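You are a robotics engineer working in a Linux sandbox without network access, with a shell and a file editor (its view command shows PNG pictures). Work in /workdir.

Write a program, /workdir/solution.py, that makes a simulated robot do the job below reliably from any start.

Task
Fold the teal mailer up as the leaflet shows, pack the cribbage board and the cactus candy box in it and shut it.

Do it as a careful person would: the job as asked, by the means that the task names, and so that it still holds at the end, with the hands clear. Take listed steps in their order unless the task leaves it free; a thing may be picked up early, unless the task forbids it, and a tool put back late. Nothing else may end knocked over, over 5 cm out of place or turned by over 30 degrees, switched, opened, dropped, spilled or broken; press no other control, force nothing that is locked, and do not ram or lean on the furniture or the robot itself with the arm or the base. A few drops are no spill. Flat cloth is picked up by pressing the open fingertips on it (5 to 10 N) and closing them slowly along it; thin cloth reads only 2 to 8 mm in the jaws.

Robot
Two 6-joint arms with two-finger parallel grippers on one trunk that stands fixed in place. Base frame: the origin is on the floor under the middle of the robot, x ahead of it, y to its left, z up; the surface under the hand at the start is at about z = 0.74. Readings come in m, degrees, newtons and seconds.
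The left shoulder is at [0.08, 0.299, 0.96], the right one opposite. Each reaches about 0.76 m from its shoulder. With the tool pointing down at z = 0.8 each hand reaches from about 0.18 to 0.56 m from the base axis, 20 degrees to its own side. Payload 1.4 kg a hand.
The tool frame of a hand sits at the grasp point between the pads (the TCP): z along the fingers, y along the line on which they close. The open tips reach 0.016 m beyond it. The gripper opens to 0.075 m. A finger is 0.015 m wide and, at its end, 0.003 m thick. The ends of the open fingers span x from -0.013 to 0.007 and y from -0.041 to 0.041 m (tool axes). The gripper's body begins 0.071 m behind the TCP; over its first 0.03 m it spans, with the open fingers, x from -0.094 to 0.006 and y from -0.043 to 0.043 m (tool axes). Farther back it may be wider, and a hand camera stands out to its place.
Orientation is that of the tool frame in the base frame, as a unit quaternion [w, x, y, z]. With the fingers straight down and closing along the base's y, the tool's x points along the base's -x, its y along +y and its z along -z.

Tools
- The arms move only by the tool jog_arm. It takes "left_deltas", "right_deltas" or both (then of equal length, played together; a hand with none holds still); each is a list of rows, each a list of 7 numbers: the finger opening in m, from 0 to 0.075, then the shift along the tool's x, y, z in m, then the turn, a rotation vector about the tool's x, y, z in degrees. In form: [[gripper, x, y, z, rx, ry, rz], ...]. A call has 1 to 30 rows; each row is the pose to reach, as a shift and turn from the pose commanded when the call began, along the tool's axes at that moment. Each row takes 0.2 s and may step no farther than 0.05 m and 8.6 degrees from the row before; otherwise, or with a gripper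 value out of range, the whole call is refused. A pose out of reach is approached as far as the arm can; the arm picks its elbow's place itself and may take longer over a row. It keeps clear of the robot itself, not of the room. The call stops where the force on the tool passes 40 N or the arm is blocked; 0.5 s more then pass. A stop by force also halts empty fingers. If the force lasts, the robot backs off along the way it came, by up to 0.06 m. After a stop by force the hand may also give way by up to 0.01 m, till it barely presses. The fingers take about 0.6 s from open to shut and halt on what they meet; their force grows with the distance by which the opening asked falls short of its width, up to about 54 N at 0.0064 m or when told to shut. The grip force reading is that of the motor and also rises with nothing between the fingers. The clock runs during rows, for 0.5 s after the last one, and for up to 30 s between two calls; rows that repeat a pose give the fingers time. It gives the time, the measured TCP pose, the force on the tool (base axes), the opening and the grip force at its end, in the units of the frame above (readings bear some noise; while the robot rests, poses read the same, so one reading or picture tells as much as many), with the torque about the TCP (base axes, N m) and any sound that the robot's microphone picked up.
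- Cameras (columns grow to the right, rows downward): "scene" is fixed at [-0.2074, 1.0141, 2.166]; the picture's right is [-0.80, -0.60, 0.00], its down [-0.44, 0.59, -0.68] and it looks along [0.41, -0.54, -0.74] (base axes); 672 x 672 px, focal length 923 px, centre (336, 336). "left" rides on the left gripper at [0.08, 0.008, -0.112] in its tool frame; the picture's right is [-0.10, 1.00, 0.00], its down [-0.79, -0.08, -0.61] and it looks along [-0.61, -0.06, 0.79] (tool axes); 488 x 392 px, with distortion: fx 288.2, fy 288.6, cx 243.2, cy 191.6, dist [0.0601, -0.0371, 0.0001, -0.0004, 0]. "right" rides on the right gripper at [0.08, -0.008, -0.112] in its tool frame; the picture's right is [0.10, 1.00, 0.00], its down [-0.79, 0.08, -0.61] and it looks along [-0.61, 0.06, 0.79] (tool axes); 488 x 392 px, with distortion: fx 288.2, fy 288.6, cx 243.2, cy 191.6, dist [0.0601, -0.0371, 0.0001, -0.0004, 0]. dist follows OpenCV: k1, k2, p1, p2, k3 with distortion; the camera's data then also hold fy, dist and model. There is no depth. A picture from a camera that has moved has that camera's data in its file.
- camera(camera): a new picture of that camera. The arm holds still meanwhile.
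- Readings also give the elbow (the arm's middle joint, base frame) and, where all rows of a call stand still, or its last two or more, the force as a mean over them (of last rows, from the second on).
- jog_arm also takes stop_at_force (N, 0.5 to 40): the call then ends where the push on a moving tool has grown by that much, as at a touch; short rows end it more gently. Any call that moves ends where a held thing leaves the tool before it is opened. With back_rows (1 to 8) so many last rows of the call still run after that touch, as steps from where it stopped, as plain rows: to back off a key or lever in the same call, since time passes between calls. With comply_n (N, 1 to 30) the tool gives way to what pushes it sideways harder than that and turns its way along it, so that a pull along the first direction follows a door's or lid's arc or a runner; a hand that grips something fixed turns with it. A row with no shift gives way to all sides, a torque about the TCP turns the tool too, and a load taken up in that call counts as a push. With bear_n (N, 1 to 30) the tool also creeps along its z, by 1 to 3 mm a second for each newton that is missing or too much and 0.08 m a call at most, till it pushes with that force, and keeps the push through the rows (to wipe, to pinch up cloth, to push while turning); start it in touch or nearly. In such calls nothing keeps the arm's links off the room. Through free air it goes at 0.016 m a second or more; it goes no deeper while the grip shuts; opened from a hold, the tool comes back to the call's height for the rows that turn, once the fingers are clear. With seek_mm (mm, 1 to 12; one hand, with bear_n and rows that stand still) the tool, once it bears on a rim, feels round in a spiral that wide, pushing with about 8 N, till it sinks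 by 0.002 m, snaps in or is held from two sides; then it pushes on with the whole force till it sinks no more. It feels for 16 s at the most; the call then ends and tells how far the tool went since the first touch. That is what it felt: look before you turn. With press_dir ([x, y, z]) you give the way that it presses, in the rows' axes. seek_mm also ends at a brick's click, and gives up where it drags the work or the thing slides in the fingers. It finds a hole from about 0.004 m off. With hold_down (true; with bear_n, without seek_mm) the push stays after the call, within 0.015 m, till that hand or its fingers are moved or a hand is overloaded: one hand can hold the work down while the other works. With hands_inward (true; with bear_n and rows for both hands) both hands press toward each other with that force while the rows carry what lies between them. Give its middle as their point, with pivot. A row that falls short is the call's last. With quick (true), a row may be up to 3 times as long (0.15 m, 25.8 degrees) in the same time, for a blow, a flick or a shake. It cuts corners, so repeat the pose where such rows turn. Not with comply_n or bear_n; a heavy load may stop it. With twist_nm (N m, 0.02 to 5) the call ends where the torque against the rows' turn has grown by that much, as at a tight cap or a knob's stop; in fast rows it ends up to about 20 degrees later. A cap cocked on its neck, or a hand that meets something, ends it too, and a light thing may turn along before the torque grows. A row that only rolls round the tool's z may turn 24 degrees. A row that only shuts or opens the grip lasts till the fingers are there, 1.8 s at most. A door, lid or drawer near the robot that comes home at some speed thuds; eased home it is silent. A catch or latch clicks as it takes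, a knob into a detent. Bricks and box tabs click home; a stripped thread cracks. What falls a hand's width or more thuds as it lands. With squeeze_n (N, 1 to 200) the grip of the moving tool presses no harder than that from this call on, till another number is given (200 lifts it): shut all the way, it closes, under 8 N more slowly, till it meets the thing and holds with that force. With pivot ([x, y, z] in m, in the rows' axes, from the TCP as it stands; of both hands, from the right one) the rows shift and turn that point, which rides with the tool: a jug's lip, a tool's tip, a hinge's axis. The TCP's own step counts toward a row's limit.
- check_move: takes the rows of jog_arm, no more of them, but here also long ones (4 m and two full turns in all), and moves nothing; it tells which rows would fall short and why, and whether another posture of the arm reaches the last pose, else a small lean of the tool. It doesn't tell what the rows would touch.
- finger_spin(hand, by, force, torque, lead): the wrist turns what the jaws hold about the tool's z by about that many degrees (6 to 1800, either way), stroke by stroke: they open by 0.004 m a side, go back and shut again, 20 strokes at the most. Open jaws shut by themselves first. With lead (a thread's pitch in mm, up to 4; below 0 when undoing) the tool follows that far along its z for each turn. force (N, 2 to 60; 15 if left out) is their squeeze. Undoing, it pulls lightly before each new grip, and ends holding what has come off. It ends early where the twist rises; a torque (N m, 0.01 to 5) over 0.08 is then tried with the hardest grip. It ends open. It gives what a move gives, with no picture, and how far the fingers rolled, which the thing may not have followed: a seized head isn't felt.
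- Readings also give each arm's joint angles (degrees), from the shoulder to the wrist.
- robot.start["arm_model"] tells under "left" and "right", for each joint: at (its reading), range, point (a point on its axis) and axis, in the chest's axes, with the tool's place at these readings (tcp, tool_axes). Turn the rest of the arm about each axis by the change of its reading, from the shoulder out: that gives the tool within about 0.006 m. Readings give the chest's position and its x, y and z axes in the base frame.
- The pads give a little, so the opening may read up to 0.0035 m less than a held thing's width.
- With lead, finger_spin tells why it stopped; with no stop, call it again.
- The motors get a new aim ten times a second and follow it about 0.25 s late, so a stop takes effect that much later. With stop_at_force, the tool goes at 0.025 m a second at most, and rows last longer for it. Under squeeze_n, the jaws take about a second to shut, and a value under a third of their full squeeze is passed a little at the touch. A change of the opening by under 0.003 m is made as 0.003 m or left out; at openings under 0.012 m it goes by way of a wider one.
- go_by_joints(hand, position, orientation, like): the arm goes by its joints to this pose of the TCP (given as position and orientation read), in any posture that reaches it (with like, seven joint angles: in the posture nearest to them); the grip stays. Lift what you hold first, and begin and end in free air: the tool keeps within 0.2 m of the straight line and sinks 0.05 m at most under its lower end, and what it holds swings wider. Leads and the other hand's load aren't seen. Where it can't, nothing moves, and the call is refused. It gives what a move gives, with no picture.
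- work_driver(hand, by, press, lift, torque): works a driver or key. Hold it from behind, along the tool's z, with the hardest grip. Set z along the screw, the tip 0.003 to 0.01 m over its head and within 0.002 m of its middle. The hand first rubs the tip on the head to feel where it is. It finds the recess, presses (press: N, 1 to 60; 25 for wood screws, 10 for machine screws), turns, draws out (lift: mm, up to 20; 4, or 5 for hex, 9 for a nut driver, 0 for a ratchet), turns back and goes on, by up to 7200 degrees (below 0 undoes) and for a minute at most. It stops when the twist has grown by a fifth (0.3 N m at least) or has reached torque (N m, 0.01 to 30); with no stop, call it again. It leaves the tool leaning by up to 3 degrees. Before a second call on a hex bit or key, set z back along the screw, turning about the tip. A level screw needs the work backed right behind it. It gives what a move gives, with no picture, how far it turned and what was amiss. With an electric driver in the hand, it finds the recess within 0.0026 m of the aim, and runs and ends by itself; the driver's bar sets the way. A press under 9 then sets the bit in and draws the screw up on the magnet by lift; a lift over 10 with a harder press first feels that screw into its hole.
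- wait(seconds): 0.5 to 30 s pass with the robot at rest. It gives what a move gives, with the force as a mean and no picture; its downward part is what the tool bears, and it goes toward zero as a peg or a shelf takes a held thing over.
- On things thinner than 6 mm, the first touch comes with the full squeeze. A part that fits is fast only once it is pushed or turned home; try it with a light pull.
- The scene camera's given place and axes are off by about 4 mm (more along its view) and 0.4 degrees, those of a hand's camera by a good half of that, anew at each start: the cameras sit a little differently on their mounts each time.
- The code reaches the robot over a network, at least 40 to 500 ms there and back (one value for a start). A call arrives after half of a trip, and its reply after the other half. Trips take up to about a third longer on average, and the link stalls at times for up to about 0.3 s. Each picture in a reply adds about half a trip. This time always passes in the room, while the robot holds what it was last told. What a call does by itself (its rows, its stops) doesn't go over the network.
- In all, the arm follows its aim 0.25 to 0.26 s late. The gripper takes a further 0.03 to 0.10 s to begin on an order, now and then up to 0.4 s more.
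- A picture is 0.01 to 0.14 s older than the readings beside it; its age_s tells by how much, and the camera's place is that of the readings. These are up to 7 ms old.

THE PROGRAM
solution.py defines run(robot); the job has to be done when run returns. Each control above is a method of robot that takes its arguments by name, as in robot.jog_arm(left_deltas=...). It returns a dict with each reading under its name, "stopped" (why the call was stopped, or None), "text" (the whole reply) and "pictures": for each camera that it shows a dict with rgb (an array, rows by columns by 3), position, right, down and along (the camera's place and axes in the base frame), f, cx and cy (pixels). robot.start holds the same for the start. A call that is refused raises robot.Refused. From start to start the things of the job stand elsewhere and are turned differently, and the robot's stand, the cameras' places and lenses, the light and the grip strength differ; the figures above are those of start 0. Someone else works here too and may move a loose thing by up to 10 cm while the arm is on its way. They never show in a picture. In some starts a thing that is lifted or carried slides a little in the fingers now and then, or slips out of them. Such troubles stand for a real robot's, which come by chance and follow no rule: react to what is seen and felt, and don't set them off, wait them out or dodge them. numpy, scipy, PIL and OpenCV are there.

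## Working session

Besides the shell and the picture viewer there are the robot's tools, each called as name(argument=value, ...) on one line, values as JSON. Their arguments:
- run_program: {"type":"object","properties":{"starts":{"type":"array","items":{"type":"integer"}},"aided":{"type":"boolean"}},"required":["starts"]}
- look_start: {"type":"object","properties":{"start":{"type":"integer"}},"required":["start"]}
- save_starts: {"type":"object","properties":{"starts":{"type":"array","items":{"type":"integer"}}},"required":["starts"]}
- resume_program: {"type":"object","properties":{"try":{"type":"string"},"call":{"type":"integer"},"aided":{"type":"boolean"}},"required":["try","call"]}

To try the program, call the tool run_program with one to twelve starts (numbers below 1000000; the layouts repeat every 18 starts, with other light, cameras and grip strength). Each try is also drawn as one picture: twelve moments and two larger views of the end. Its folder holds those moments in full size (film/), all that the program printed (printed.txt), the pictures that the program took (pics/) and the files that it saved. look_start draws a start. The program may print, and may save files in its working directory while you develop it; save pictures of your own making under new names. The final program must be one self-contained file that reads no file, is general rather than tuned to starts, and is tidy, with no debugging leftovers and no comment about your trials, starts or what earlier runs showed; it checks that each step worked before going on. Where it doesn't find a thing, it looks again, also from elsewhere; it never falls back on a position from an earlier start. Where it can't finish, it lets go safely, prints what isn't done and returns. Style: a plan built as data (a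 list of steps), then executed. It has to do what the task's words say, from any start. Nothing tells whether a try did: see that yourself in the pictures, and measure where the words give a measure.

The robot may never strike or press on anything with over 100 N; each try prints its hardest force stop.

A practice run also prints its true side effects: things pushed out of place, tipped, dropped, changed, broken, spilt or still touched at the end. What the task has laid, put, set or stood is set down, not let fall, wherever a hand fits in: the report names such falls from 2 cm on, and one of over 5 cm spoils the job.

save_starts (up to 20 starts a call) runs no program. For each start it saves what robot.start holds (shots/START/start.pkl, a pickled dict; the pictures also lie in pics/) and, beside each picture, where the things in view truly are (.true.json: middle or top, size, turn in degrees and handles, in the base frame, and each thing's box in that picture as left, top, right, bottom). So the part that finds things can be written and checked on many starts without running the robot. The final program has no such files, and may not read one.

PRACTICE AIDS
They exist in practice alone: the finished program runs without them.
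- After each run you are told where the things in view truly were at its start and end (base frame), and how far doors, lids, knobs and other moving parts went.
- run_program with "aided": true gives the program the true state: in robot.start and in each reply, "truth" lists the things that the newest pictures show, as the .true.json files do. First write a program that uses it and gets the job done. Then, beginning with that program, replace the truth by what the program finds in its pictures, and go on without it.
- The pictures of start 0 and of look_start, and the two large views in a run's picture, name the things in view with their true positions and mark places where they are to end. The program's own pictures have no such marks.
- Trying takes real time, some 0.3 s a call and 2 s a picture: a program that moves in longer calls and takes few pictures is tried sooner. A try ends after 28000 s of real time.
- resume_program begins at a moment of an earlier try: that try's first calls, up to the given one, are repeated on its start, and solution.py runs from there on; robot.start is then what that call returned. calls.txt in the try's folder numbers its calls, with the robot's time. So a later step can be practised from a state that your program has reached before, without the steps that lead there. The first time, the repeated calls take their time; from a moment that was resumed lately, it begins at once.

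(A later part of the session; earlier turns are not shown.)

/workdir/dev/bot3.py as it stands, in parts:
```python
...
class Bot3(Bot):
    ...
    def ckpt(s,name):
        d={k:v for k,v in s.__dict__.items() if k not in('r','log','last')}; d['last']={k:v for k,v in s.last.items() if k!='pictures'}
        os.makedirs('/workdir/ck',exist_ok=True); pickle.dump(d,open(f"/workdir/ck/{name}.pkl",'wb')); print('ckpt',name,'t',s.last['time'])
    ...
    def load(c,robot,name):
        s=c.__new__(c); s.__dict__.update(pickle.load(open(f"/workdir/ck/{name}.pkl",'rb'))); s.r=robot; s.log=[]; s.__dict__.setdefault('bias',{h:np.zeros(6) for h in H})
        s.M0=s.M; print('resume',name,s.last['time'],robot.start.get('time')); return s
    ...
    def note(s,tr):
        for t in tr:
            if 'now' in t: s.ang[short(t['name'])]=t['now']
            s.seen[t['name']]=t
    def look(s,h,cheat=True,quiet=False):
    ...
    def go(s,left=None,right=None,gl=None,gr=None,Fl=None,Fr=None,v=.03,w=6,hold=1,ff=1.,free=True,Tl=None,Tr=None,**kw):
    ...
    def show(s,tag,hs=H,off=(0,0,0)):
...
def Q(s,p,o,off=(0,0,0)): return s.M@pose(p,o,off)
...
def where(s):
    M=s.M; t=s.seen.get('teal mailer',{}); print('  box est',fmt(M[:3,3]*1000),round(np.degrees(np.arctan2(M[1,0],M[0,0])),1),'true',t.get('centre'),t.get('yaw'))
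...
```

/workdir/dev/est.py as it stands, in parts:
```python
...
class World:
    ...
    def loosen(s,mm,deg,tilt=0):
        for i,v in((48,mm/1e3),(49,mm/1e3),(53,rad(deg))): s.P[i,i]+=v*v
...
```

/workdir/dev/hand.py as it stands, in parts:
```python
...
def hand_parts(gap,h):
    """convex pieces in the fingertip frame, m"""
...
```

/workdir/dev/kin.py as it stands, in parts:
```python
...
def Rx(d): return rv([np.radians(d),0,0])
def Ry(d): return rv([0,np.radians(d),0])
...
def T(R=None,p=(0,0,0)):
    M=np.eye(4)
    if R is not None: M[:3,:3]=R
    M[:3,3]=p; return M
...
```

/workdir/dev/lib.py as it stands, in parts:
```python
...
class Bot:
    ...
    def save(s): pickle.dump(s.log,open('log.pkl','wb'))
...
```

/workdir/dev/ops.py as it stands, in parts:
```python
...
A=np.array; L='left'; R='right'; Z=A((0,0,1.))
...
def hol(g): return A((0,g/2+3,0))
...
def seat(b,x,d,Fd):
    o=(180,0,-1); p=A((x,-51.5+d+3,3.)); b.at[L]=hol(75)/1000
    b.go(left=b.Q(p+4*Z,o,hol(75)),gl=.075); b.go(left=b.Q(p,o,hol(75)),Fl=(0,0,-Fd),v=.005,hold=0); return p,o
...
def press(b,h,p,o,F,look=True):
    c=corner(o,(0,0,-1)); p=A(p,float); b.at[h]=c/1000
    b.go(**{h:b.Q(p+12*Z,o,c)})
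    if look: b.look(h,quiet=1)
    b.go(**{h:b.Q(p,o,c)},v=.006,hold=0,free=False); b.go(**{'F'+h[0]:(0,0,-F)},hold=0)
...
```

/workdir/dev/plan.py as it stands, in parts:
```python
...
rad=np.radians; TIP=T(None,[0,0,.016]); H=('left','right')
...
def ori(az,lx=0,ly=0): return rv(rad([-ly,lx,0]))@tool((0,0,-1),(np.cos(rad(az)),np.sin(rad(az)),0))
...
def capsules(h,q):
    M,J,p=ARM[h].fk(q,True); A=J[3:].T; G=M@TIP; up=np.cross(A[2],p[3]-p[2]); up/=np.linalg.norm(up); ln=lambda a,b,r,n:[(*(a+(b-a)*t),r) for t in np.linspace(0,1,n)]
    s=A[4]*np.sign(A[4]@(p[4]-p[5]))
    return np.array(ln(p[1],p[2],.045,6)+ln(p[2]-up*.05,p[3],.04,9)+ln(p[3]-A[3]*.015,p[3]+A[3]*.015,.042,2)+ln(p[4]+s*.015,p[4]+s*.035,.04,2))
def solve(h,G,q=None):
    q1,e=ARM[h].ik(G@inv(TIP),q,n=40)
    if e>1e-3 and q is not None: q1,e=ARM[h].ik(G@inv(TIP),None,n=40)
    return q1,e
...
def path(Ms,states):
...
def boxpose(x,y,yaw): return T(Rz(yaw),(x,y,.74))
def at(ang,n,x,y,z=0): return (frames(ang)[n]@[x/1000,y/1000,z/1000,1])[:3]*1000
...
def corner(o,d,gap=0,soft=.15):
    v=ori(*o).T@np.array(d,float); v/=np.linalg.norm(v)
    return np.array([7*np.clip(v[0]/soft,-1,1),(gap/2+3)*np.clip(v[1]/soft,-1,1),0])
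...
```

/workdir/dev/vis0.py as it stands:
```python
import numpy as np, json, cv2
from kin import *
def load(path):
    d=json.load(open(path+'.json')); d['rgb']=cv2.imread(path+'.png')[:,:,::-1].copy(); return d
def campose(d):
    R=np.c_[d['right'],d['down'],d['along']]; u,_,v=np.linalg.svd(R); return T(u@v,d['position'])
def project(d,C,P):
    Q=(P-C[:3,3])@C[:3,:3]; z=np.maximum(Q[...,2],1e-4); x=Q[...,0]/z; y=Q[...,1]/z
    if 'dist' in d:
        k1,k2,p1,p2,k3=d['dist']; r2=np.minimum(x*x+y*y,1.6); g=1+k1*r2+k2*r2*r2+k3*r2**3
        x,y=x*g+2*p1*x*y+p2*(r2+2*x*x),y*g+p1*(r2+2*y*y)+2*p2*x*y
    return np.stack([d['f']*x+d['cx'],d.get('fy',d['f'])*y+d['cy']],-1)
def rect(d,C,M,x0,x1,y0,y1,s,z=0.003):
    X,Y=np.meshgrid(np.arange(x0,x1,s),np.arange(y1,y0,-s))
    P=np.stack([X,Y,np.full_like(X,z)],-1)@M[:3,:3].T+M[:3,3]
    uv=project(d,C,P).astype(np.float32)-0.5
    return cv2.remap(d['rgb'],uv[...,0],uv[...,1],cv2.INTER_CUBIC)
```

View /workdir/start0/pics/000_scene.png

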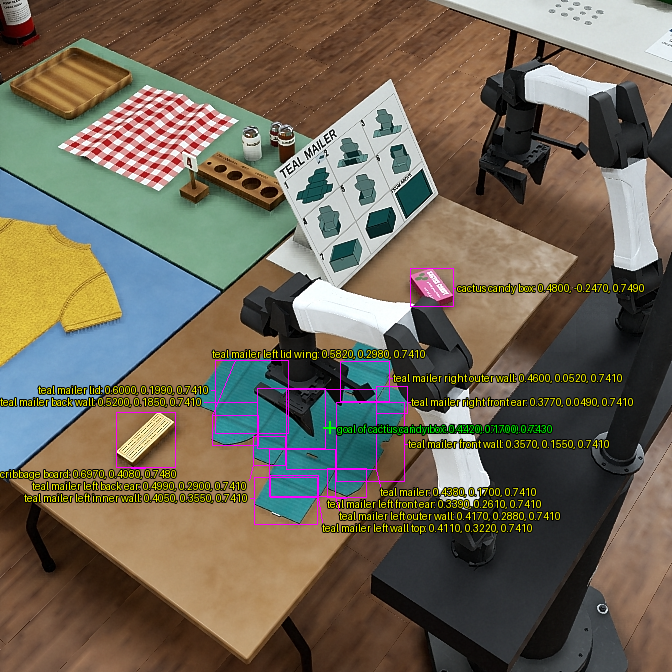

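View /workdir/pics/leaf.png

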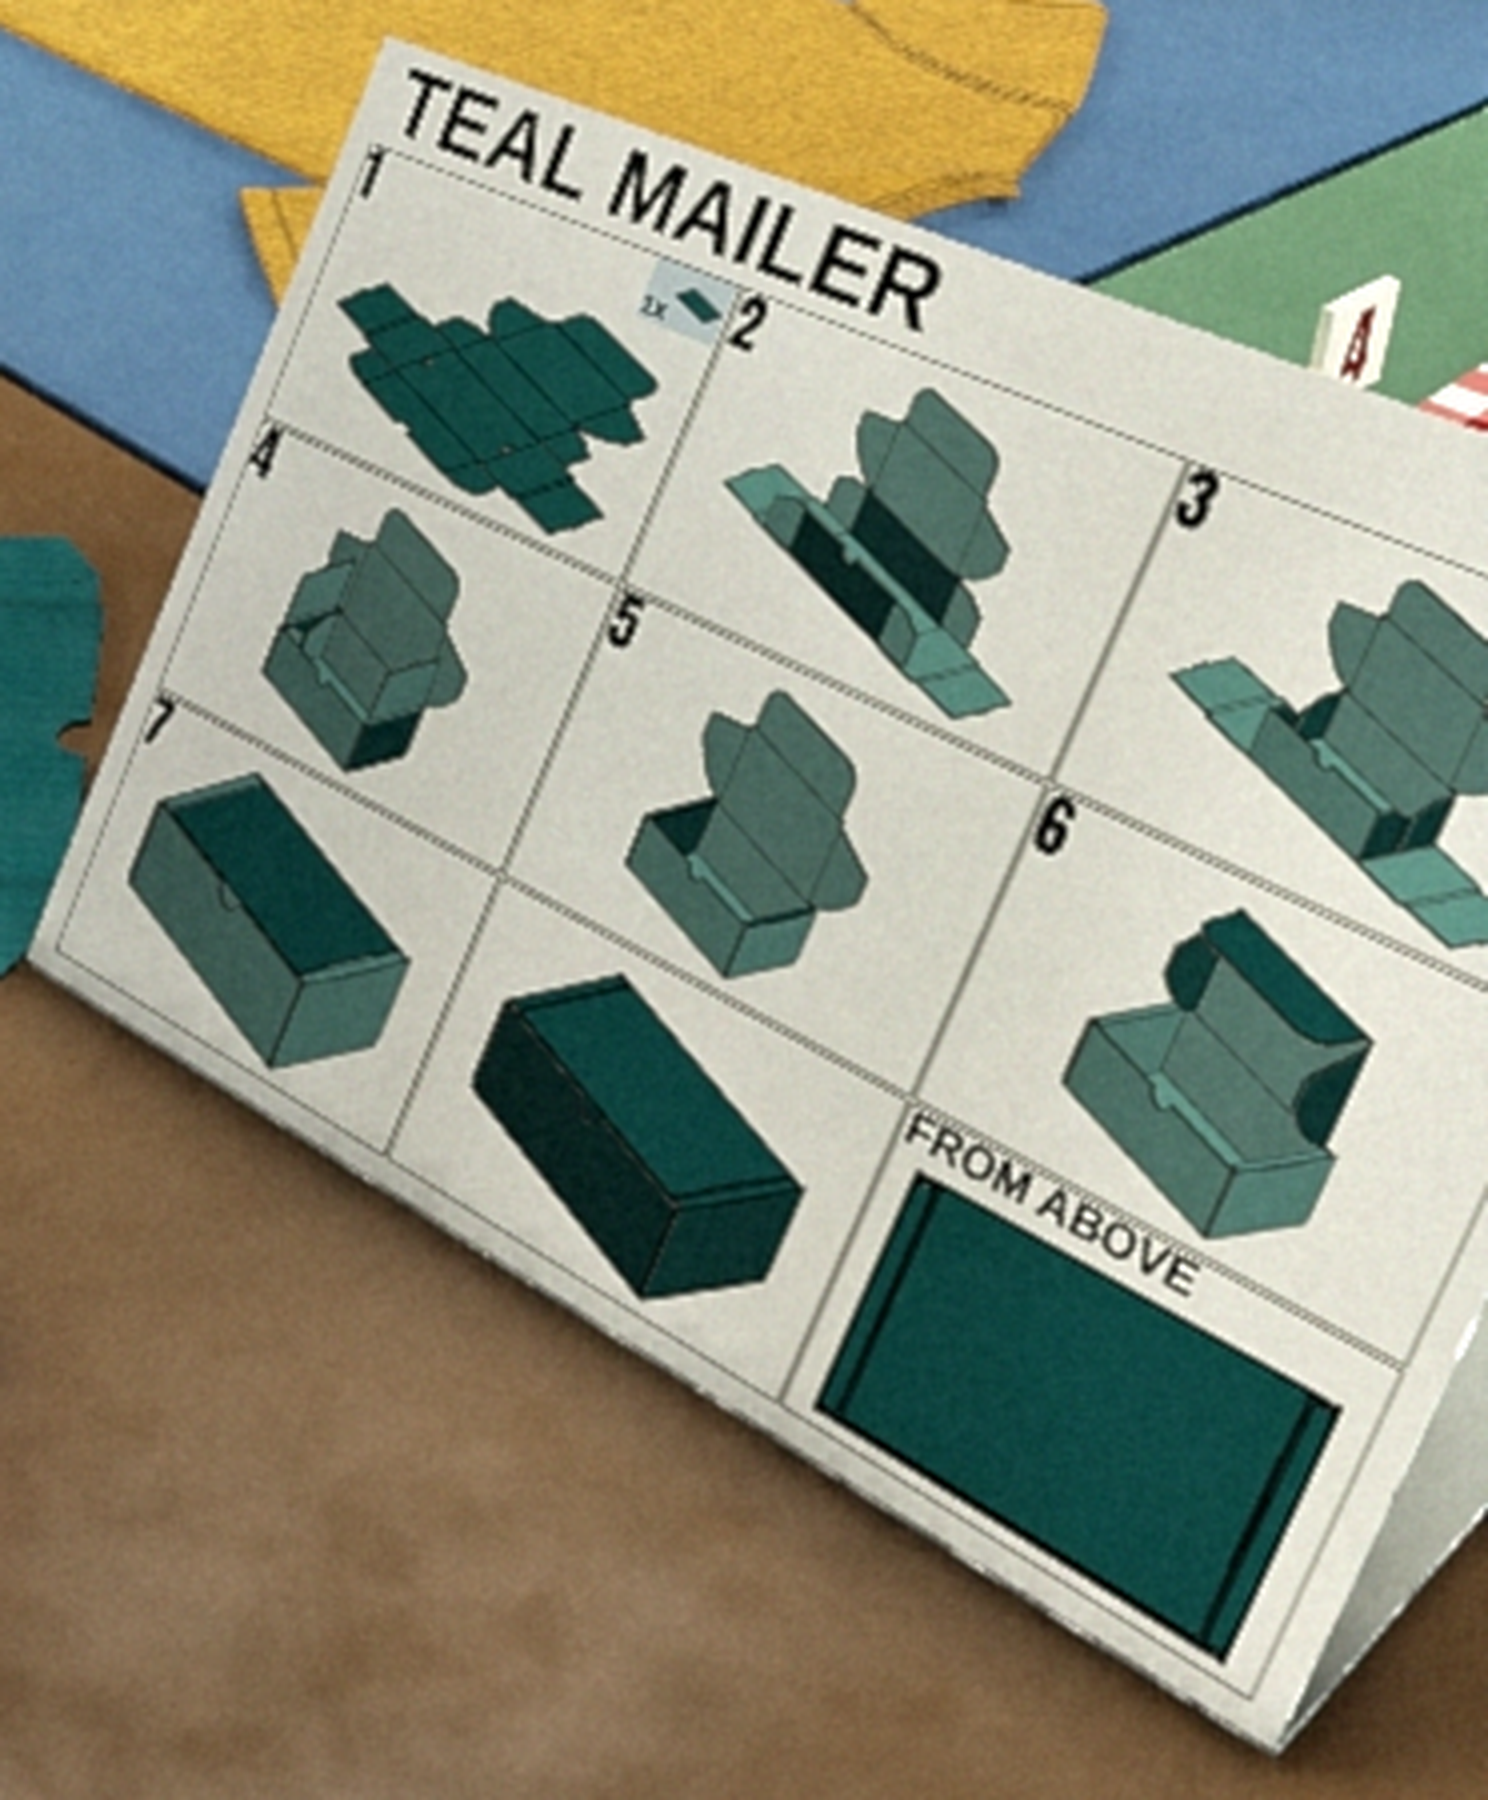

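```bash
cd /workdir; cat dev/est.py; tail -5 runs/039_start11/calls.txt; tail -4 runs/035_start11/calls.txt; cat runs/039_start11/printed.txt | tail -40
```

```text
import numpy as np, cv2
from scipy.ndimage import map_coordinates
from kin import *
from vis0 import campose, project
from card import PAN, frames, inside, TH
from tips import find_tip
H=('left','right'); TIP=T(None,[0,0,.016]); rad=np.radians
NAMES=list(PAN); HINGES=NAMES[1:]
ANC=np.zeros((len(NAMES),len(HINGES)),bool)
for _i,_n in enumerate(NAMES):
    while _n!='base': ANC[_i,HINGES.index(_n)]=True; _n=PAN[_n]['parent']
def se3(v): return T(rv(v[3:]),v[:3])
def dlog(A,B):
    D=inv(A)@B; return np.r_[D[:3,3],logR(D[:3,:3])]
def cut_edges(step=.004):
    out=[]
    def run(i,a,b,test=True):
        a=np.array(a);b=np.array(b); L=np.linalg.norm(b-a); t=(b-a)/L; nn=np.array([t[1],-t[0]]); N=max(1,round(L/step))
        for j in range(N):
            q=a+t*L*(j+.5)/N; n=NAMES[i]
            if test:
                if any(inside(o['poly'],q+nn*.0012) for o in PAN.values()): continue
                if n=='fw' and abs(q[0])<.012: continue
                if n[1:]=='iw' and abs(q[1])<.011: continue
            out.append([i,*q,*nn])
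    for i,n in enumerate(NAMES):
        poly=PAN[n]['poly']
        for a,b in zip(poly,np.roll(poly,-1,0)): run(i,a,b)
    for s in(1,-1):
        c=np.array([(79.2,-11),(79.2,11),(84,11),(84,-11)])[::s]*[s,1]/1000
        for a,b in zip(c,np.roll(c,-1,0)): run(0,a,b,False)
    arc=[(.01*np.cos(a),-.1146+.01*np.sin(a)) for a in rad(np.linspace(160,20,7))]
    for a,b in zip(arc,arc[1:]): run(1,a,b,False)
    o=np.array(out); return o[:,0].astype(int),o[:,1:3],o[:,3:5]
E_OWN,E_P,E_N=cut_edges()
TIP_PIX={'left':((166,162),(322,149)),'right':((166,149),(322,162))}
def rays(d,uv):
    K=np.array([[d['f'],0,d['cx']],[0,d.get('fy',d['f']),d['cy']],[0,0,1]])
    q=cv2.undistortPoints(np.array(uv,float).reshape(-1,1,2),K,np.array(d.get('dist',np.zeros(5)),float)).reshape(-1,2)
    return np.c_[q,np.ones(len(q))]
class World:
    BOX=slice(48,54); ANG=slice(54,70); SC=slice(70,76)
    LOC=np.r_[[.001]*3,rad([.2]*3)]
    def __init__(s,arms):
        s.arm=arms; s.x=np.zeros(76)
        a=np.r_[rad([1.5,2,2,3,3,3]),[.003]*3,rad([.4,.4,1]),[.012]*3,rad([.3,.7,.3]),s.LOC]
        s.P=np.diag(np.r_[a,a,.005,.005,.002,rad([.1,.1,1]),rad([.2]*16),[.003,.003,.006],rad([.3]*3)]**2)
        s.qlast={h:None for h in H}; s.shift={h:[] for h in H}
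    def sl(s,h): k=24*H.index(h); return slice(k,k+24)
    def tip(s,h,q,x=None):
        c=(s.x if x is None else x)[s.sl(h)]; a=s.arm[h]
        F=a.fk(q+c[:6]); F[:3,3]-=a.pt[0]; F=se3(c[12:18])@F; F[:3,3]+=a.pt[0]
        return F@se3(c[6:12]+c[18:])@TIP
    def ik(s,h,G,q):
        a=s.arm[h]
        for i in range(3): q,e=a.ik(a.fk(q)@inv(s.tip(h,q))@G,q)
        return q,e
    def box(s,x=None):
        b=(s.x if x is None else x)[s.BOX]; return T(rv([0,0,b[5]])@rv([b[3],b[4],0]),b[:3])
    def angles(s,x=None): return dict(zip(HINGES,np.degrees((s.x if x is None else x)[s.ANG])))
    def reset(s,i,val,sd):
        s.P[i,:]=0; s.P[:,i]=0; s.P[i,i]=sd**2; s.x[i]=val
    def set_angle(s,n,a,sd): s.reset(54+HINGES.index(n),rad(a),rad(sd))
    def loosen(s,mm,deg,tilt=0):
        for i,v in((48,mm/1e3),(49,mm/1e3),(53,rad(deg))): s.P[i,i]+=v*v
    def moved(s,h,q):
        if s.qlast[h] is not None:
            r=.98*np.exp(-np.linalg.norm(q-s.qlast[h])/rad(60)); k=s.sl(h).start; i=slice(k+18,k+24)
            s.x[i]*=r; s.P[i,:]*=r; s.P[:,i]*=r; s.P[i,i]+=np.diag(s.LOC**2*(1-r*r))
        s.qlast[h]=q
    def see_tips(s,h,d,mount):
        uv=[find_tip(d['rgb'],g,0) for g in TIP_PIX[h]]
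        if any(u is None for u in uv): return
        r=rays(d,uv)@mount[:3,:3].T; r/=r[:,2:]; k=.0775/np.linalg.norm(r[0]-r[1])
        s.shift[h].append(np.array([.0063,.0007,.0126-.016])-(mount[:3,3]+k*r.mean(0)))
    def mount(s,h,m):
        m=m.copy()
        if s.shift[h]: m[:3,3]+=np.median(s.shift[h],0)
        return m
    def camera(s,c,q,m,x):
        return m@se3(x[s.SC]) if c=='scene' else s.tip(c,q,x)@m
    def camera_jac(s,c,q,m,x):
        C=s.camera(c,q,m,x); J=np.zeros((6,len(x))); sl=s.SC if c=='scene' else s.sl(c)
        for i in range(sl.start,sl.stop):
            y=x.copy(); y[i]+=1e-5; D=inv(C)@s.camera(c,q,m,y); J[:,i]=np.r_[D[:3,3],D[2,1],D[0,2],D[1,0]]/1e-5
        return C,J
    def edges(s,d,C,Jc,x):
        B=s.box(x); Fd=frames(s.angles(x)); F=np.array([B@Fd[n] for n in NAMES])
        cam=np.einsum('kji,kj->ki',F[:,:3,:3],C[:3,3]-F[:,:3,3])
        R=F[E_OWN,:3,:3]; z=np.where(cam[E_OWN,2]>TH/2,TH,0)
        P=np.einsum('kij,kj->ki',R,np.c_[E_P,z])+F[E_OWN,:3,3]; N=np.einsum('kij,kj->ki',R[:,:,:2],E_N); Tg=np.cross(R[:,:,2],N)
        view=P-C[:3,3]; ok=(view@C[:3,2]>.03)&(np.abs((view*R[:,:,2]).sum(1))>.2*np.linalg.norm(view,axis=1))
        for k,n in enumerate(NAMES):
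            L=(P+N*.0003-F[k,:3,3])@F[k,:3,:3]
            for zz in(0,TH):
                t=(zz-cam[k,2])/(L[:,2]-cam[k,2]+1e-12); hit=cam[k,:2]+t[:,None]*(L[:,:2]-cam[k,:2])
                ok&=~((t>0)&((1-t)*np.linalg.norm(view,axis=1)>.002)&(E_OWN!=k)&inside(PAN[n]['poly'],hit,.001))
        uv=project(d,C,P); G=np.stack([(project(d,C,P+v)-uv)/1e-5 for v in np.eye(3)*1e-5],-1)
        tg=np.einsum('kij,kj->ki',G,Tg); n=np.c_[tg[:,1],-tg[:,0]]; n/=np.linalg.norm(n,axis=1)[:,None]+1e-12
        g=np.einsum('ki,kij->kj',n,G); sg=np.sign((g*N).sum(1))[:,None]; n*=sg; g*=sg
        J=-np.c_[g@C[:3,:3],np.cross(view,g)@C[:3,:3]]@Jc
        J[:,48:51]=g; m=np.cross(P-B[:3,3],g); J[:,51:53]=m@rv([0,0,x[53]])[:,:2]; J[:,53]=m[:,2]
        for j,nm in enumerate(HINGES):
            f=F[j+1]; ax=f[:3,:3]@PAN[nm]['ax']; pv=f[:3,:3]@PAN[nm]['piv']+f[:3,3]
            J[:,54+j]=ANC[E_OWN,j]*(np.cross(P-pv,g)@ax)
        h,w=d['rgb'].shape[:2]; ok&=(uv>3).all(1)&(uv[:,0]<w-3)&(uv[:,1]<h-3)
        return uv,n,J,ok
    def fit(s,c,d,q,m,draw=None):
        f=d['rgb'].astype(np.float32); te=np.maximum((f[...,1]+f[...,2])/2-f[...,0],0); rel=te/(f.max(2)+10)
        x=s.x.copy(); Pi=np.linalg.inv(s.P); Lp=np.linalg.cholesky(s.P); rng=np.random.default_rng(0); none=dict(n=0,of=0,rms=0,chi=0,ok=False)
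        for cap in(45,25,10,4,2.5,2):
            C,Jc=s.camera_jac(c,q,m,x); uv,n,J,ok=s.edges(d,C,Jc,x); uv,n,J=uv[ok],n[ok],J[ok]
            if len(uv)<10: return none
            Jw=J@Lp; sd=np.linalg.norm(Jw,axis=1)
            if cap>10 and 3*sd.max()<cap/2: continue
            rg=np.clip(3.5*sd,2,cap); R=np.ceil(rg.max())+1
            t=np.arange(-R-3,R+3.1,.5); S=uv[:,None]+n[:,None]*t[None,:,None]-.5
            smp=lambda im:map_coordinates(im,[S[...,1],S[...,0]],order=1,cval=np.nan)
            g=smp(te); r=smp(rel); t=t[6:-6]
            sc=np.nan_to_num((g[:,4:-8]-g[:,8:-4])/(np.maximum(g[:,:-12],g[:,2:-10])+10))*(r[:,1:-11]>.2)
            pk=np.zeros_like(sc,bool); pk[:,1:-1]=(sc[:,1:-1]>=sc[:,:-2])&(sc[:,1:-1]>sc[:,2:])
            cand=pk&(sc>.22)&(np.abs(t)<=rg[:,None]+.5)
            j=np.argsort(-sc*cand,1)[:,:3]; i=np.arange(len(j))[:,None]; have=cand[i,j]
            j=np.clip(j,1,len(t)-2); a,b,e=sc[i,j-1],sc[i,j],sc[i,j+1]
            off=np.where(have,t[j]+.5*np.clip(.5*(a-e)/np.minimum(a-2*b+e,-1e-6),-1,1)+.3,1e3)
            if have[:,0].sum()<10: return none
            dx=np.zeros(len(x)); tol=max(cap/15,.8)
            if cap>=10: dx=s.x-x+Lp@consensus(Jw,off-(J@(s.x-x))[:,None],tol,rng)
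            for k in(2,1.4,1):
                res=off-(J@dx)[:,None]; pick=np.abs(res).argmin(1); res=res[i[:,0],pick]; W=1/(1+(res/(k*tol))**2)**2/max(1,tol)**2*(np.abs(res)<20)
                A=Pi+J.T@(J*W[:,None]); dx=np.linalg.solve(A,J.T@(W*off[i[:,0],pick])+Pi@(s.x-x))
            x=x+dx
        inl=np.abs(res)<1
        info=dict(n=int(inl.sum()),of=len(uv),rms=float(np.sqrt(np.median(res[inl]**2))) if inl.any() else 0,chi=float((x-s.x)@Pi@(x-s.x)))
        info['ok']=info['n']>=max(20,.25*len(uv))
        if draw is not None:
            im=cv2.resize(d['rgb'],None,fx=2,fy=2,interpolation=cv2.INTER_CUBIC)
            for p,k in zip(uv,inl): cv2.circle(im,(int(p[0]*2),int(p[1]*2)),1,(255,255,0) if k else (255,0,0),-1)
            cv2.imwrite(draw,im[:,:,::-1])
        if info['ok']: s.x=x; s.P=np.linalg.inv(A); s.P=(s.P+s.P.T)/2
        return info
def consensus(J,off,tol,rng,N=300):
    """the unit-normal unknowns that put most edge points on one of their candidate offsets"""
    U,S,V=np.linalg.svd(J,full_matrices=False); k=int(np.clip((S>2*tol).sum(),1,16)); B=U[:,:k]*S[:k]
    z=np.zeros((N,k)); P=np.tile(np.eye(k),(N,1,1)); idx=np.nonzero(off[:,0]<500)[0]; a=np.arange(N)
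    for step in range(2*k+8):
        i=rng.choice(idx,N); Pb=np.einsum('nij,nj->ni',P,B[i]); var=(Pb*B[i]).sum(1)+tol**2
        r=off[i]-(z*B[i]).sum(1)[:,None]; j=(r**2/var[:,None]/2-rng.gumbel(size=r.shape)).argmin(1); r=r[a,j]
        K=Pb/var[:,None]*(r*r<9*var)[:,None]; z+=K*r[:,None]; P-=K[:,:,None]*Pb[:,None,:]
    res=np.abs(off[idx][None]-(z@B[idx].T)[:,:,None]).min(2)
    return V[:k].T@z[(np.exp(-(res/tol)**2/2).sum(1)-.7*(z*z).sum(1)).argmax()]
97 310.2 s jog_arm
98 312.7 s jog_arm
99 312.9 s camera
100 313.1 s camera
101 313.4 s camera
73 108.7 s jog_arm
74 110.1 s jog_arm
75 110.3 s camera
76 110.6 s camera
resume c 110.1 110.6
top155 |l[-13.9 -17.1 30.4] e[2.8 -3.3 5.8] F[-3 -3 7] |M[-3 5 1] -4 t0 fw=138 lfe=-3 rbe=1 rfe=-4 rlw=1
held3 |l[-13.9 -16.8 29.8] e[2.8 -2.9 5.2] F[-2 -3 7] |M[-3 5 1] -4 t0 fw=139 lfe=-6 rbe=1 rfe=-6 rlw=1
rest |M[-3 5 2] -4 t0 fw=79 lfe=-1 rbe=1 rfe=-1 rlw=1
top155 |l[-15.2 -11.7 34.2] e[1.5 2.1 9.5] F[-2 -4 8] |M[-3 5 1] -4 t0 fw=139 lfe=-4 rbe=1 rfe=-5 rlw=1
held10 |l[-15.2 -10.9 33.3] e[1.5 2.9 8.6] F[-2 -3 6] |M[-2 6 1] -4 t0 fw=140 lfe=-7 rbe=1 rfe=-7 rlw=1
rest |M[-2 6 2] -4 t0 fw=83 lfe=-1 rbe=1 rfe=-1 rlw=1
top155 |l[-15.7 -16.0 30.3] e[1.0 -2.2 5.7] F[-3 -2 9] |M[-2 6 1] -4 t0 fw=138 lfe=-4 rbe=1 rfe=-4 rlw=1
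held30 |l[-15.9 -14.6 29.0] e[0.8 -0.8 4.3] F[-3 -3 9] |M[-2 6 1] -4 t0 fw=141 lfe=-9 rbe=1 rfe=-9 rlw=1
rest |M[-2 6 2] -4 t0 fw=84 lfe=-1 rbe=1 rfe=-1 rlw=1
top155 |l[-17.0 -8.0 24.7] e[-0.3 5.8 0.1] F[-1 -0 1] |M[-2 6 2] -4 t0 fw=84 lfe=-1 rbe=1 rfe=-1 rlw=1
held120 |l[-16.2 -6.6 23.2] e[0.4 7.3 -1.4] F[0 0 1] |M[-2 6 2] -4 t0 fw=84 lfe=-1 rbe=1 rfe=-1 rlw=1
rest |M[-2 6 2] -4 t0 fw=67 lfe=-1 rbe=1 rfe=-1 rlw=1
  look15 l 103/106 chi3 [8.5 -4.4 0.1] 
  look16 r 228/323 chi3 [-1.3 -2.1 -0.4] 
  box est [393.6 63.9 739.9] -70.7 true [0.391, 0.064, 0.742] -70.0
ckpt d t 312.7
```

```bash
cd /workdir; cat >> dev/ops.py <<'EOF'
def wait(b,t):
    b.last=b.r.wait(seconds=t); b.note(b.last.get('truth',[]))
def inplane(a,lx,az=180):
    """tool in the plane of a wall rolled by a about x, leaning by lx along the wall"""
    return Rx(-a)@Ry(lx)@ori(az)
def QR(b,p,Rm,off=(0,0,0)): return b.M@T(Rm,A(p,float)/1000)@T(None,-A(off,float)/1000)
def shut2(b,x,end=52,d=5,Fd=15,t=12):
    p,o=seat(b,x,d,Fd); g=63*np.cos(rad(b.ang['fw']))+d; oo=lambda a:(180,0,a)
    b.go(left=b.Q(p,o,hol(g)),gl=g/1000,hold=2); b.show('sq',[L],hol(g)); p[1]=-51.5+1.5+3
    k=np.linspace(0,1,7)[1:]; gs=g*(1-k); an=2+8*k
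    b.go(left=[b.Q(p,oo(a),hol(k+3)) for a,k in zip(an,gs)],gl=list(gs/1000),v=.003,hold=2); b.show('close',[L],hol(gs[-1]+3))
    b.at[L]=np.zeros(3); c=A((x,-51.5,1.5)); off=(0,0,3)
    b.go(left=[QR(b,c,inplane(a,0),off) for a in(20,end)],Fl=(0,0,-5),Tl=(-.25,0,0),w=4); b.show('end',[L],off)
    wait(b,t); b.show('held',[L],off)
    b.go(left=[QR(b,c,inplane(a,0),off) for a in(20,-3)],Fl=(0,0,-2),Tl=(0,0,0),w=4); b.show('back',[L],off)
    b.go(gl=.03,hold=3); b.go(left=b.Q(c+80*Z,oo(0)),Fl=(0,0,0)); b.show('up',[L]); b.w.loosen(4,2); b.look(L); b.where()
EOF
cat > /tmp/e.py <<'EOF'
import sys; sys.path.insert(0,'/workdir/dev')
from plan import *
for M in [boxpose(.388,.063,-66),boxpose(.35,.05,-60),boxpose(.35,.1,-50)]:
  for a in(35,45,52):
    for lx in(0,-10,-20,10):
        G=T(Rx(-a)@Ry(lx)@ori(180),A((-25,-51.5,1.5))/1000)@T(None,(0,0,-.003)); q,e=solve('left',M@G)
        print(a,lx,np.degrees(q).round(),round(e,3),end=' | ')
    print()
EOF
OMP_NUM_THREADS=1 python3 /tmp/e.py
```

```text
35 0 [ 31.  63.  69.  70.  62. -41.] 0.0 | 35 -10 [ 28.  55.  83.  56.  56. -39.] 0.0 | 35 -20 [ 25.  48.  96.  42.  51. -37.] 0.0 | 35 10 [ 34.  73.  51.  85.  67. -41.] 0.0 | 
45 0 [ 29.  73.  55.  84.  56. -47.] 0.0 | 45 -10 [ 26.  64.  71.  69.  50. -45.] 0.0 | 45 -20 [ 23.  57.  85.  55.  44. -42.] 0.0 | 45 10 [ 31.  88.  26.  88.  62. -49.] 0.06 | 
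52 0 [ 27.  83.  39.  88.  52. -53.] 0.049 | 52 -10 [ 24.  72.  61.  80.  46. -51.] 0.0 | 52 -20 [ 21.  64.  77.  65.  40. -47.] 0.0 | 52 10 [ 30.  88.  25.  88.  58. -54.] 0.17 | 
35 0 [ 35.  55.  84.  58.  59. -30.] 0.0 | 35 -10 [ 32.  48.  98.  42.  55. -27.] 0.0 | 35 -20 [ 30.  41. 111.  26.  50. -23.] 0.0 | 35 10 [ 37.  65.  68.  73.  63. -32.] 0.0 | 
45 0 [ 32.  63.  75.  68.  52. -37.] 0.0 | 45 -10 [ 29.  55.  90.  52.  47. -34.] 0.0 | 45 -20 [ 26.  48. 103.  35.  42. -28.] 0.0 | 45 10 [ 34.  73.  58.  83.  56. -40.] 0.0 | 
52 0 [ 30.  69.  67.  76.  47. -43.] 0.0 | 52 -10 [ 27.  61.  83.  61.  42. -39.] 0.0 | 52 -20 [ 25.  54.  97.  44.  37. -33.] 0.0 | 52 10 [ 33.  80.  47.  88.  52. -46.] 0.027 | 
35 0 [ 28.  49.  97.  49.  58. -27.] 0.0 | 35 -10 [ 25.  42. 109.  34.  54. -24.] 0.0 | 35 -20 [ 23.  36. 122.  18.  51. -19.] 0.0 | 35 10 [ 30.  57.  83.  64.  62. -29.] 0.0 | 
45 0 [ 24.  56.  89.  58.  50. -34.] 0.0 | 45 -10 [ 22.  49. 103.  43.  46. -30.] 0.0 | 45 -20 [ 19.  43. 115.  26.  42. -25.] 0.0 | 45 10 [ 27.  64.  75.  72.  55. -37.] 0.0 | 
52 0 [ 22.  62.  83.  66.  46. -40.] 0.0 | 52 -10 [ 19.  55.  97.  51.  41. -36.] 0.0 | 52 -20 [ 17.  48. 110.  34.  36. -29.] 0.0 | 52 10 [ 25.  70.  68.  80.  51. -44.] 0.0 | 
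```

```bash
cd /workdir; python3 - <<'EOF'
s=open('dev/ops.py').read()
s=s.replace("def shut2(b,x,end=52,d=5,Fd=15,t=12):","def shut2(b,x,end=52,d=5,Fd=15,t=12,lx=-14):")
s=s.replace("b.go(left=[b.Q(p,oo(a),hol(k+3)) for a,k in zip(an,gs)],gl=list(gs/1000),v=.003,hold=2); b.show('close',[L],hol(gs[-1]+3))\n    b.at[L]=np.zeros(3); c=A((x,-51.5,1.5)); off=(0,0,3)\n    b.go(left=[QR(b,c,inplane(a,0),off)",
"b.go(left=[QR(b,p+Z*1.5*t_,inplane(a,lx*t_),hol(g_+3)) for a,g_,t_ in zip(an,gs,k)],gl=list(gs/1000),v=.003,hold=2); b.show('close',[L],hol(gs[-1]+3))\n    b.at[L]=np.zeros(3); c=A((x,-51.5,1.5)); off=(0,0,5)\n    b.go(left=[QR(b,c,inplane(a,lx),off)")
s=s.replace("b.go(left=[QR(b,c,inplane(a,0),off) for a in(20,-3)]","b.go(left=[QR(b,c,inplane(a,lx),off) for a in(20,-3)]")
open('dev/ops.py','w').write(s)
EOF
cat > solution.py <<'EOF'
import sys; sys.path.insert(0,'/workdir/dev')
from ops import *
@guarded
def run(robot):
    b=Bot3.load(robot,'c'); Q=b.Q
    shut2(b,-25)
    b.go(left=Q((-190,150,90),(290,-30,-10)),gl=0)
    b.go(right=Q((35,-54,90),(0,0,-3)),gr=.03); b.look(R); b.ckpt('e')
    a=b.ang['fw']-90; c=A((35,-51.5,1.5)); G=lambda d:QR(b,c,inplane(a,0,0),(0,0,d))
    b.go(right=G(70)); b.go(right=G(24)); b.go(gr=0,hold=3); b.show('grasp',[R])
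    piv=A((88,0,0))/1000; roll=lambda r:b.M@T(Ry(r),piv-Ry(r)@piv)@inv(b.M)
    g=b.des[R]; b.go(right=roll(11)@g,w=3); b.show('tilt',[R]); b.cam('scene')
    o=(290,-57,-18); cc=corner(o,(0,0,-1))
    b.go(left=Q((-110,228,40),o,cc)); b.cam(L); b.go(left=Q((-100,228,4),o,cc)); b.go(left=Q((-52,228,4),o,cc),v=.015); b.show('under',[L],cc); b.cam('scene'); b.cam(L)
    b.go(right=roll(1)@g,w=3); b.show('down',[R]); b.go(gr=.03,hold=2); b.go(right=T(None,(0,0,.06))@g); b.show('rel',[R]); b.cam('scene')
    oR=(273,22,-13); b.go(right=Q((74,-30,75),oR),gr=0); press(b,R,(74,-30,3),oR,15,look=False); b.show('press'); b.cam('scene');b.cam(R); b.ckpt('f')
EOF
```

```text
(no output)
```

resume_program(try="035_start11", call=76, aided=true)

```text
start 11: the program ran to its end; ended at 177 s after 34 calls; force stops 0; side effects: prize box is still touched; prize cribbage is still touched; picture: runs/041_start11/film.png
truly, at the start (base frame, m): teal mailer middle [0.408, 0.015, 0.741], turned -99.0 degrees; cribbage board middle [0.529, 0.264, 0.748], turned 51.0 degrees; teal mailer inside top [0.412, 0.014, 0.743], turned -99.0 degrees; cactus candy box middle [0.23, -0.163, 0.749], turned 91.0 degrees; teal mailer right front ear middle [0.31, -0.079, 0.741], turned to -0.0 degrees (shut 90.0, open 0.0); teal mailer right outer wall middle [0.389, -0.104, 0.741], turned to -0.0 degrees (shut 90.0, open 0.0); teal mailer right wall top middle [0.383, -0.138, 0.741], turned to -0.0 degrees (shut 90.0, open 0.0); teal mailer right inner wall middle [0.378, -0.172, 0.741], turned to -0.0 degrees (shut 90.0, open 0.0); teal mailer front wall middle [0.326, 0.028, 0.741], turned to 0.0 degrees (shut 90.0, open 0.0); teal mailer right back ear middle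 [0.471, -0.104, 0.741], turned to 0.0 degrees (shut 90.0, open 0.0); teal mailer back wall middle [0.49, 0.001, 0.741], turned to -0.0 degrees (shut 90.0, open 0.0); teal mailer left front ear middle [0.344, 0.134, 0.741], turned to -0.0 degrees (shut 90.0, open 0.0); teal mailer right lid wing middle [0.554, -0.11, 0.741], turned to 0.0 degrees (shut 90.0, open 0.0); teal mailer left outer wall middle [0.427, 0.133, 0.741], turned to -0.0 degrees (shut 90.0, open 0.0); teal mailer lid middle [0.57, -0.011, 0.741], turned to -0.0 degrees (shut 90.0, open 0.0); teal mailer left back ear middle [0.505, 0.108, 0.741], turned to 0.0 degrees (shut 90.0, open 0.0)
truly, at the end (base frame, m): teal mailer middle [0.398, 0.058, 0.742], turned -66.0 degrees; cribbage board middle [0.539, 0.249, 0.748], turned 16.0 degrees; teal mailer inside top [0.401, 0.06, 0.743], turned -66.0 degrees; cactus candy box middle [0.23, -0.163, 0.749], turned 91.0 degrees; teal mailer right front ear middle [0.388, -0.064, 0.77], turned to -0.0 degrees (shut 90.0, open 0.0); teal mailer right outer wall middle [0.447, -0.051, 0.742], turned to 1.0 degrees (shut 90.0, open 0.0); teal mailer left lid wing middle [0.505, 0.217, 0.761], turned to 5.8 degrees (shut 90.0, open 0.0); teal mailer tuck flap middle [0.616, 0.157, 0.771], turned to 0.0 degrees (shut 90.0, open 0.0); teal mailer front wall middle [0.343, 0.034, 0.772], turned to 74.2 degrees (shut 90.0, open 0.0); teal mailer right wall top middle [0.462, -0.083, 0.743], turned to 1.1 degrees (shut 90.0, open 0.0); teal mailer lid middle [0.546, 0.126, 0.758], turned to 1.9 degrees (shut 90.0, open 0.0); teal mailer right back ear middle [0.516, -0.006, 0.746], turned to 1.3 degrees (shut 90.0, open 0.0); teal mailer right inner wall middle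 [0.476, -0.113, 0.744], turned to 1.2 degrees (shut 90.0, open 0.0); teal mailer back wall middle [0.473, 0.093, 0.746], turned to 7.6 degrees (shut 90.0, open 0.0); teal mailer left back ear middle [0.427, 0.19, 0.746], turned to 1.2 degrees (shut 90.0, open 0.0); teal mailer left front ear middle [0.298, 0.131, 0.77], turned to -1.1 degrees (shut 90.0, open 0.0)
truly, parts that move: teal mailer right front ear turns from 90 (shut) to 0 (open) degrees: -0 at the start, -0 to 0.2 on the way, -0 at the end; teal mailer right outer wall turns from 90 (shut) to 0 (open) degrees: -0 at the start, -0 to 2.7 on the way, 1 at the end; teal mailer right wall top turns from 90 (shut) to 0 (open) degrees: -0 at the start, -0 to 5.2 on the way, 1.1 at the end; teal mailer right inner wall turns from 90 (shut) to 0 (open) degrees: -0 at the start, -0.1 to 1.2 on the way, 1.2 at the end; teal mailer front wall turns from 90 (shut) to 0 (open) degrees: 0 at the start, 0 to 126.1 on the way, 74.2 at the end; teal mailer right back ear turns from 90 (shut) to 0 (open) degrees: 0 at the start, 0 to 1.4 on the way, 1.3 at the end; teal mailer back wall turns from 90 (shut) to 0 (open) degrees: -0 at the start, -0 to 14.9 on the way, 7.6 at the end; teal mailer left front ear turns from 90 (shut) to 0 (open) degrees: -0 at the start, -1.2 to -0 on the way, -1.1 at the end
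resume c 110.1 110.6
sq |l[-26.5 -47.4 2.3] e[-1.5 -3.9 -0.7] F[-1 -2 16] g37.8/0 |M[1 -5 1] -0 t0 fw=58
close |l[-25.6 -53.0 3.4] e[-0.6 -6.0 -1.1] F[3 0 14] g2.2/54 |M[1 -8 1] -0 t0 fw=100
end |l[-22.6 -52.6 29.7] e[2.4 -1.1 28.2] F[1 -1 15] g2.2/53 |M[1 -2 15] 1 t15 bw=15 fw=123 low=1 row=1
held |l[-21.9 -52.5 24.9] e[3.1 -1.0 23.4] F[2 -2 12] g2.2/53 |M[2 -1 12] 1 t12 bw=12 fw=126 lfe=-1 low=1
back |l[-24.6 -53.0 1.9] e[0.4 -1.5 0.4] F[1 0 3] g2.2/53 |M[-0 -1 3] 1 t1 fw=86 lfe=-1 llw=1 low=1
up |l[-25.2 -50.7 80.5] e[-0.2 0.8 -1.0] F[-1 -1 0] g30.2/0 |M[4 5 2] 1 t0 fw=74 lfe=-1 llw=1
  look14 l 164/234 chi4 [-6.0 -4.7 0.2] 
  box est [395.3 61.0 739.9] -64.4 true [0.395, 0.062, 0.742] -65.0
  look15 r 156/232 chi3 [5.2 -4.1 0.0] 
ckpt e t 151.7
grasp |r[36.1 -55.6 25.1] e[1.1 2.4 0.5] F[0 -0 -0] g2.2/53 |M[4 5 2] 2 t0 fw=74 lbe=1 lfe=-1 llw=1
tilt |r[42.7 -56.1 39.6] e[2.0 1.9 5.3] F[-2 -0 4] g2.2/53 |M[7 5 22] 2 t9 fw=73 lbe=1 lfe=-1 llw=1 rbe=1 riw=1 row=3 rwt=5
under |l[-51.3 233.4 10.4] e[0.7 5.4 6.4] F[-1 -2 1] |M[7 6 22] 2 t9 fw=73 lbe=1 lfe=-1 llw=1 rbe=1 riw=1 row=3 rwt=5
down |r[37.7 -56.8 26.4] e[2.2 1.2 0.8] F[1 -1 1] g2.2/53 |M[8 6 7] 1 t4 bw=1 fw=78 lbe=1 lfe=-1 llw=1 rbe=1 row=1 rwt=1
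rel |r[35.8 -58.6 85.4] e[0.8 -0.6 0.8] F[-0 1 -0] g30.2/0 |M[8 6 5] 1 t4 bw=1 fw=74 lbe=1 lfe=-1 llw=1 rbe=1 rlw=1 rwt=1
press |l[-48.2 232.5 12.8] e[1.8 5.6 6.2] F[-1 -0 1] |r[73.0 -25.3 2.4] e[1.8 -1.8 -3.4] F[1 1 17] |M[9 6 2] -0 t0 bw=8 fw=74 l=2 lbe=1 lfe=-1 llw=6 rbe=1 riw=1 row=1 rwt=1
ckpt f t 176.6
```

View /workdir/runs/041_start11/film.png

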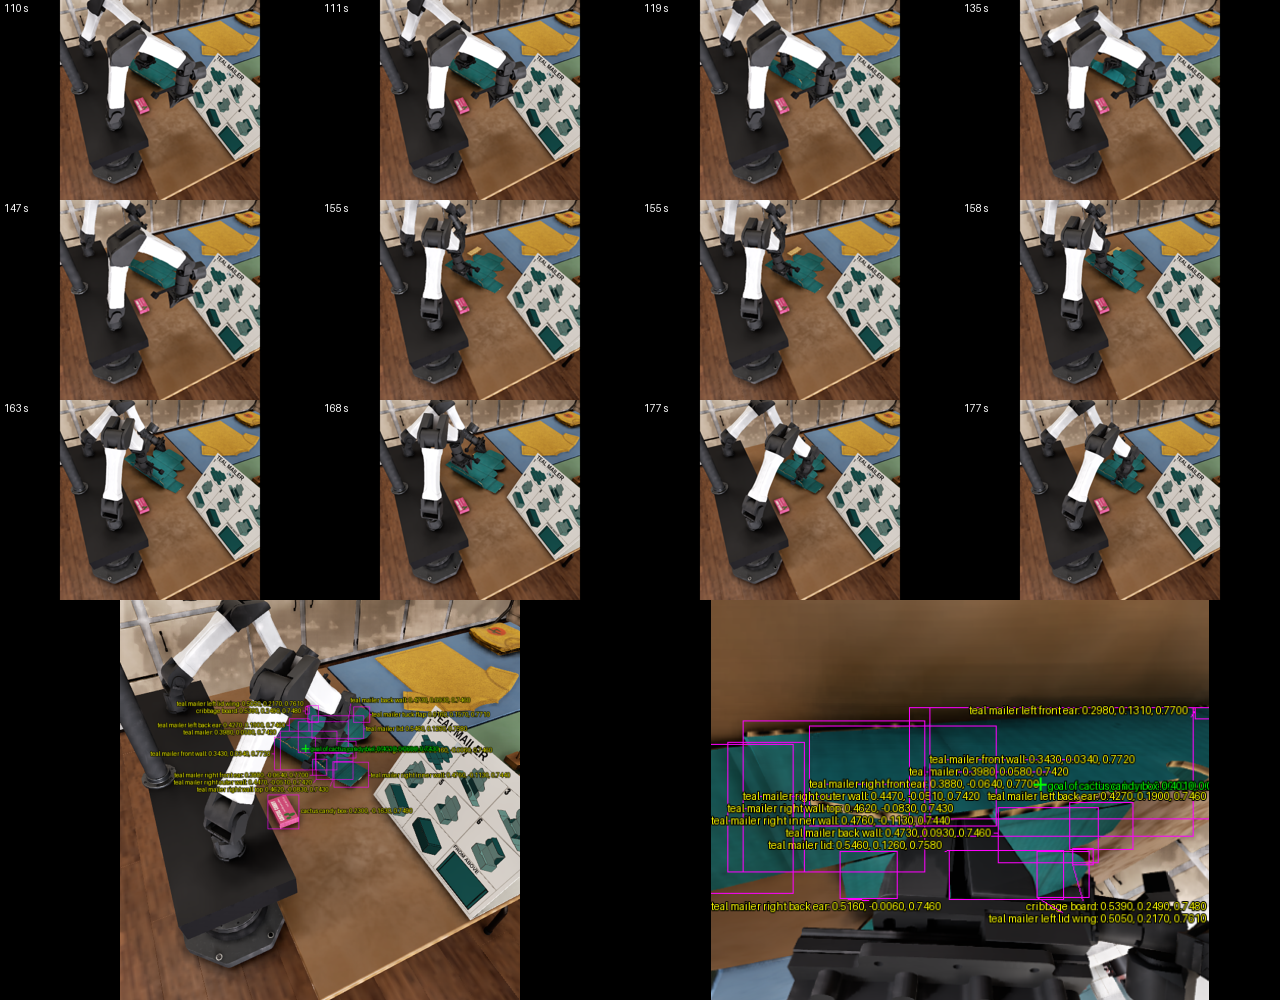

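```bash
cd /workdir; ls runs/041_start11/pics runs/041_start11/film; tail -3 runs/041_start11/calls.txt; cat dev/mont.py dev/crop.py
```

```text
runs/041_start11/film:
00_110s.png
01_111s.png
02_119s.png
03_135s.png
04_147s.png
05_155s.png
06_155s.png
07_158s.png
08_163s.png
09_168s.png
10_177s.png
11_177s.png

runs/041_start11/pics:
097_scene.json
097_scene.png
109_left.json
109_left.png
113_right.json
113_right.png
119_scene.json
119_scene.png
121_left.json
121_left.png
124_scene.json
124_scene.png
125_left.json
125_left.png
129_scene.json
129_scene.png
134_scene.json
134_scene.png
135_right.json
135_right.png
108 176.6 s jog_arm
109 176.7 s camera
110 176.9 s camera
import sys,glob,os
from PIL import Image,ImageDraw
def mont(files,out,cols=3,scale=1.0):
    ims=[Image.open(f).convert('RGB') for f in files]
    w=int(488*scale);h=int(392*scale)
    if all(i.size[0]==i.size[1] for i in ims): h=w
    W=Image.new('RGB',(w*cols,h*((len(ims)+cols-1)//cols)))
    for k,(i,f) in enumerate(zip(ims,files)):
        s=min(w/i.size[0],h/i.size[1]); i=i.resize((int(i.size[0]*s),int(i.size[1]*s)),Image.LANCZOS)
        ImageDraw.Draw(i).text((3,3),os.path.basename(f)[:-4],fill=(255,255,0))
        W.paste(i,(w*(k%cols),h*(k//cols)))
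    W.save(out)
if __name__=='__main__':
    # mont.py run first last cols scale [pattern]
    d=sorted(glob.glob(f'/workdir/runs/{sys.argv[1]}*'))[-1]
    a,b=int(sys.argv[2]),int(sys.argv[3])
    pat=sys.argv[6] if len(sys.argv)>6 else ''
    fs=[f for f in sorted(glob.glob(d+'/pics/*.png')) if a<=int(os.path.basename(f).split('_')[0])<=b and pat in os.path.basename(f)]
    print(len(fs),[os.path.basename(f)[:-4] for f in fs])
    mont(fs,'/workdir/pics/m.png',int(sys.argv[4]),float(sys.argv[5]))
import sys,glob,os,cv2,numpy as np
# crop.py RUN pattern first last x0 y0 x1 y1 scale cols
d=sorted(glob.glob(f'/workdir/runs/{sys.argv[1]}*'))[-1]; a,b,x0,y0,x1,y1=map(int,sys.argv[3:9]); sc=float(sys.argv[9]); cols=int(sys.argv[10])
fs=[f for f in sorted(glob.glob(d+f'/pics/*{sys.argv[2]}*.png')) if a<=int(os.path.basename(f).split('_')[0])<=b]
ims=[cv2.resize(cv2.imread(f)[y0:y1,x0:x1],None,fx=sc,fy=sc,interpolation=cv2.INTER_CUBIC) for f in fs]
ims=[(255*(i/255)**.7).astype(np.uint8) for i in ims]
for i,f in zip(ims,fs): cv2.putText(i,os.path.basename(f)[:3],(3,12),0,.4,(0,255,255))
ims+=[ims[0]*0]*(-len(ims)%cols); cv2.imwrite('/workdir/pics/m.png',np.vstack([np.hstack(ims[k:k+cols]) for k in range(0,len(ims),cols)]))
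```

```bash
cd /workdir; python3 - <<'EOF'
from PIL import Image
a=Image.open('runs/041_start11/film/03_135s.png'); print(a.size)
b=Image.open('runs/041_start11/pics/125_left.png'); c=Image.open('runs/041_start11/pics/124_scene.png')
W=Image.new('RGB',(1400,700)); W.paste(a.crop((150,0,500,350)).resize((700,700),Image.LANCZOS),(0,0)); W.paste(b.resize((700,562)),(700,0)); W.save('pics/m.png')
EOF
cat > /tmp/e.py <<'EOF'
import sys; sys.path.insert(0,'/workdir/dev')
from plan import *
M=boxpose(.388,.063,-66)
for a,z in((52,0),(48,28)):
    G=T(Rx(-a)@Ry(-14)@ori(180),A((-25,-51.5,1.5+z))/1000)@T(None,(0,0,-.005)); q,e=solve('left',M@G); print(np.degrees(q).round())
    print({k:round(float((v@G[:3,:3].T+G[:3,3])[:,2].min()*1000)) for k,v in hand_parts(.003,'left').items()})
    print(((capsules('left',q)[:,2]-.74-capsules('left',q)[:,3])*1000).round())
EOF
OMP_NUM_THREADS=1 python3 /tmp/e.py
```

```text
(640, 400)
[ 23.  68.  67.  75.  44. -50.]
{'f+0': 0, 'f+1': 12, 'f+2': 22, 'f+3': 25, 'f-0': 5, 'f-1': 20, 'f-2': 34, 'f-3': 48, 'rail': 22, 'body': 45, 'stalk': 61, 'cam': 45}
[175. 194. 214. 233. 253. 272. 320. 298. 276. 254. 232. 210. 188. 166.
 144. 142. 142.  53.  42.]
[ 24.  60.  73.  72.  46. -47.]
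{'f+0': 28, 'f+1': 42, 'f+2': 53, 'f+3': 58, 'f-0': 33, 'f-1': 49, 'f-2': 65, 'f-3': 79, 'rail': 56, 'body': 80, 'stalk': 96, 'cam': 79}
[175. 201. 227. 253. 279. 305. 354. 333. 312. 291. 269. 248. 227. 206.
 185. 183. 183.  95.  86.]
```

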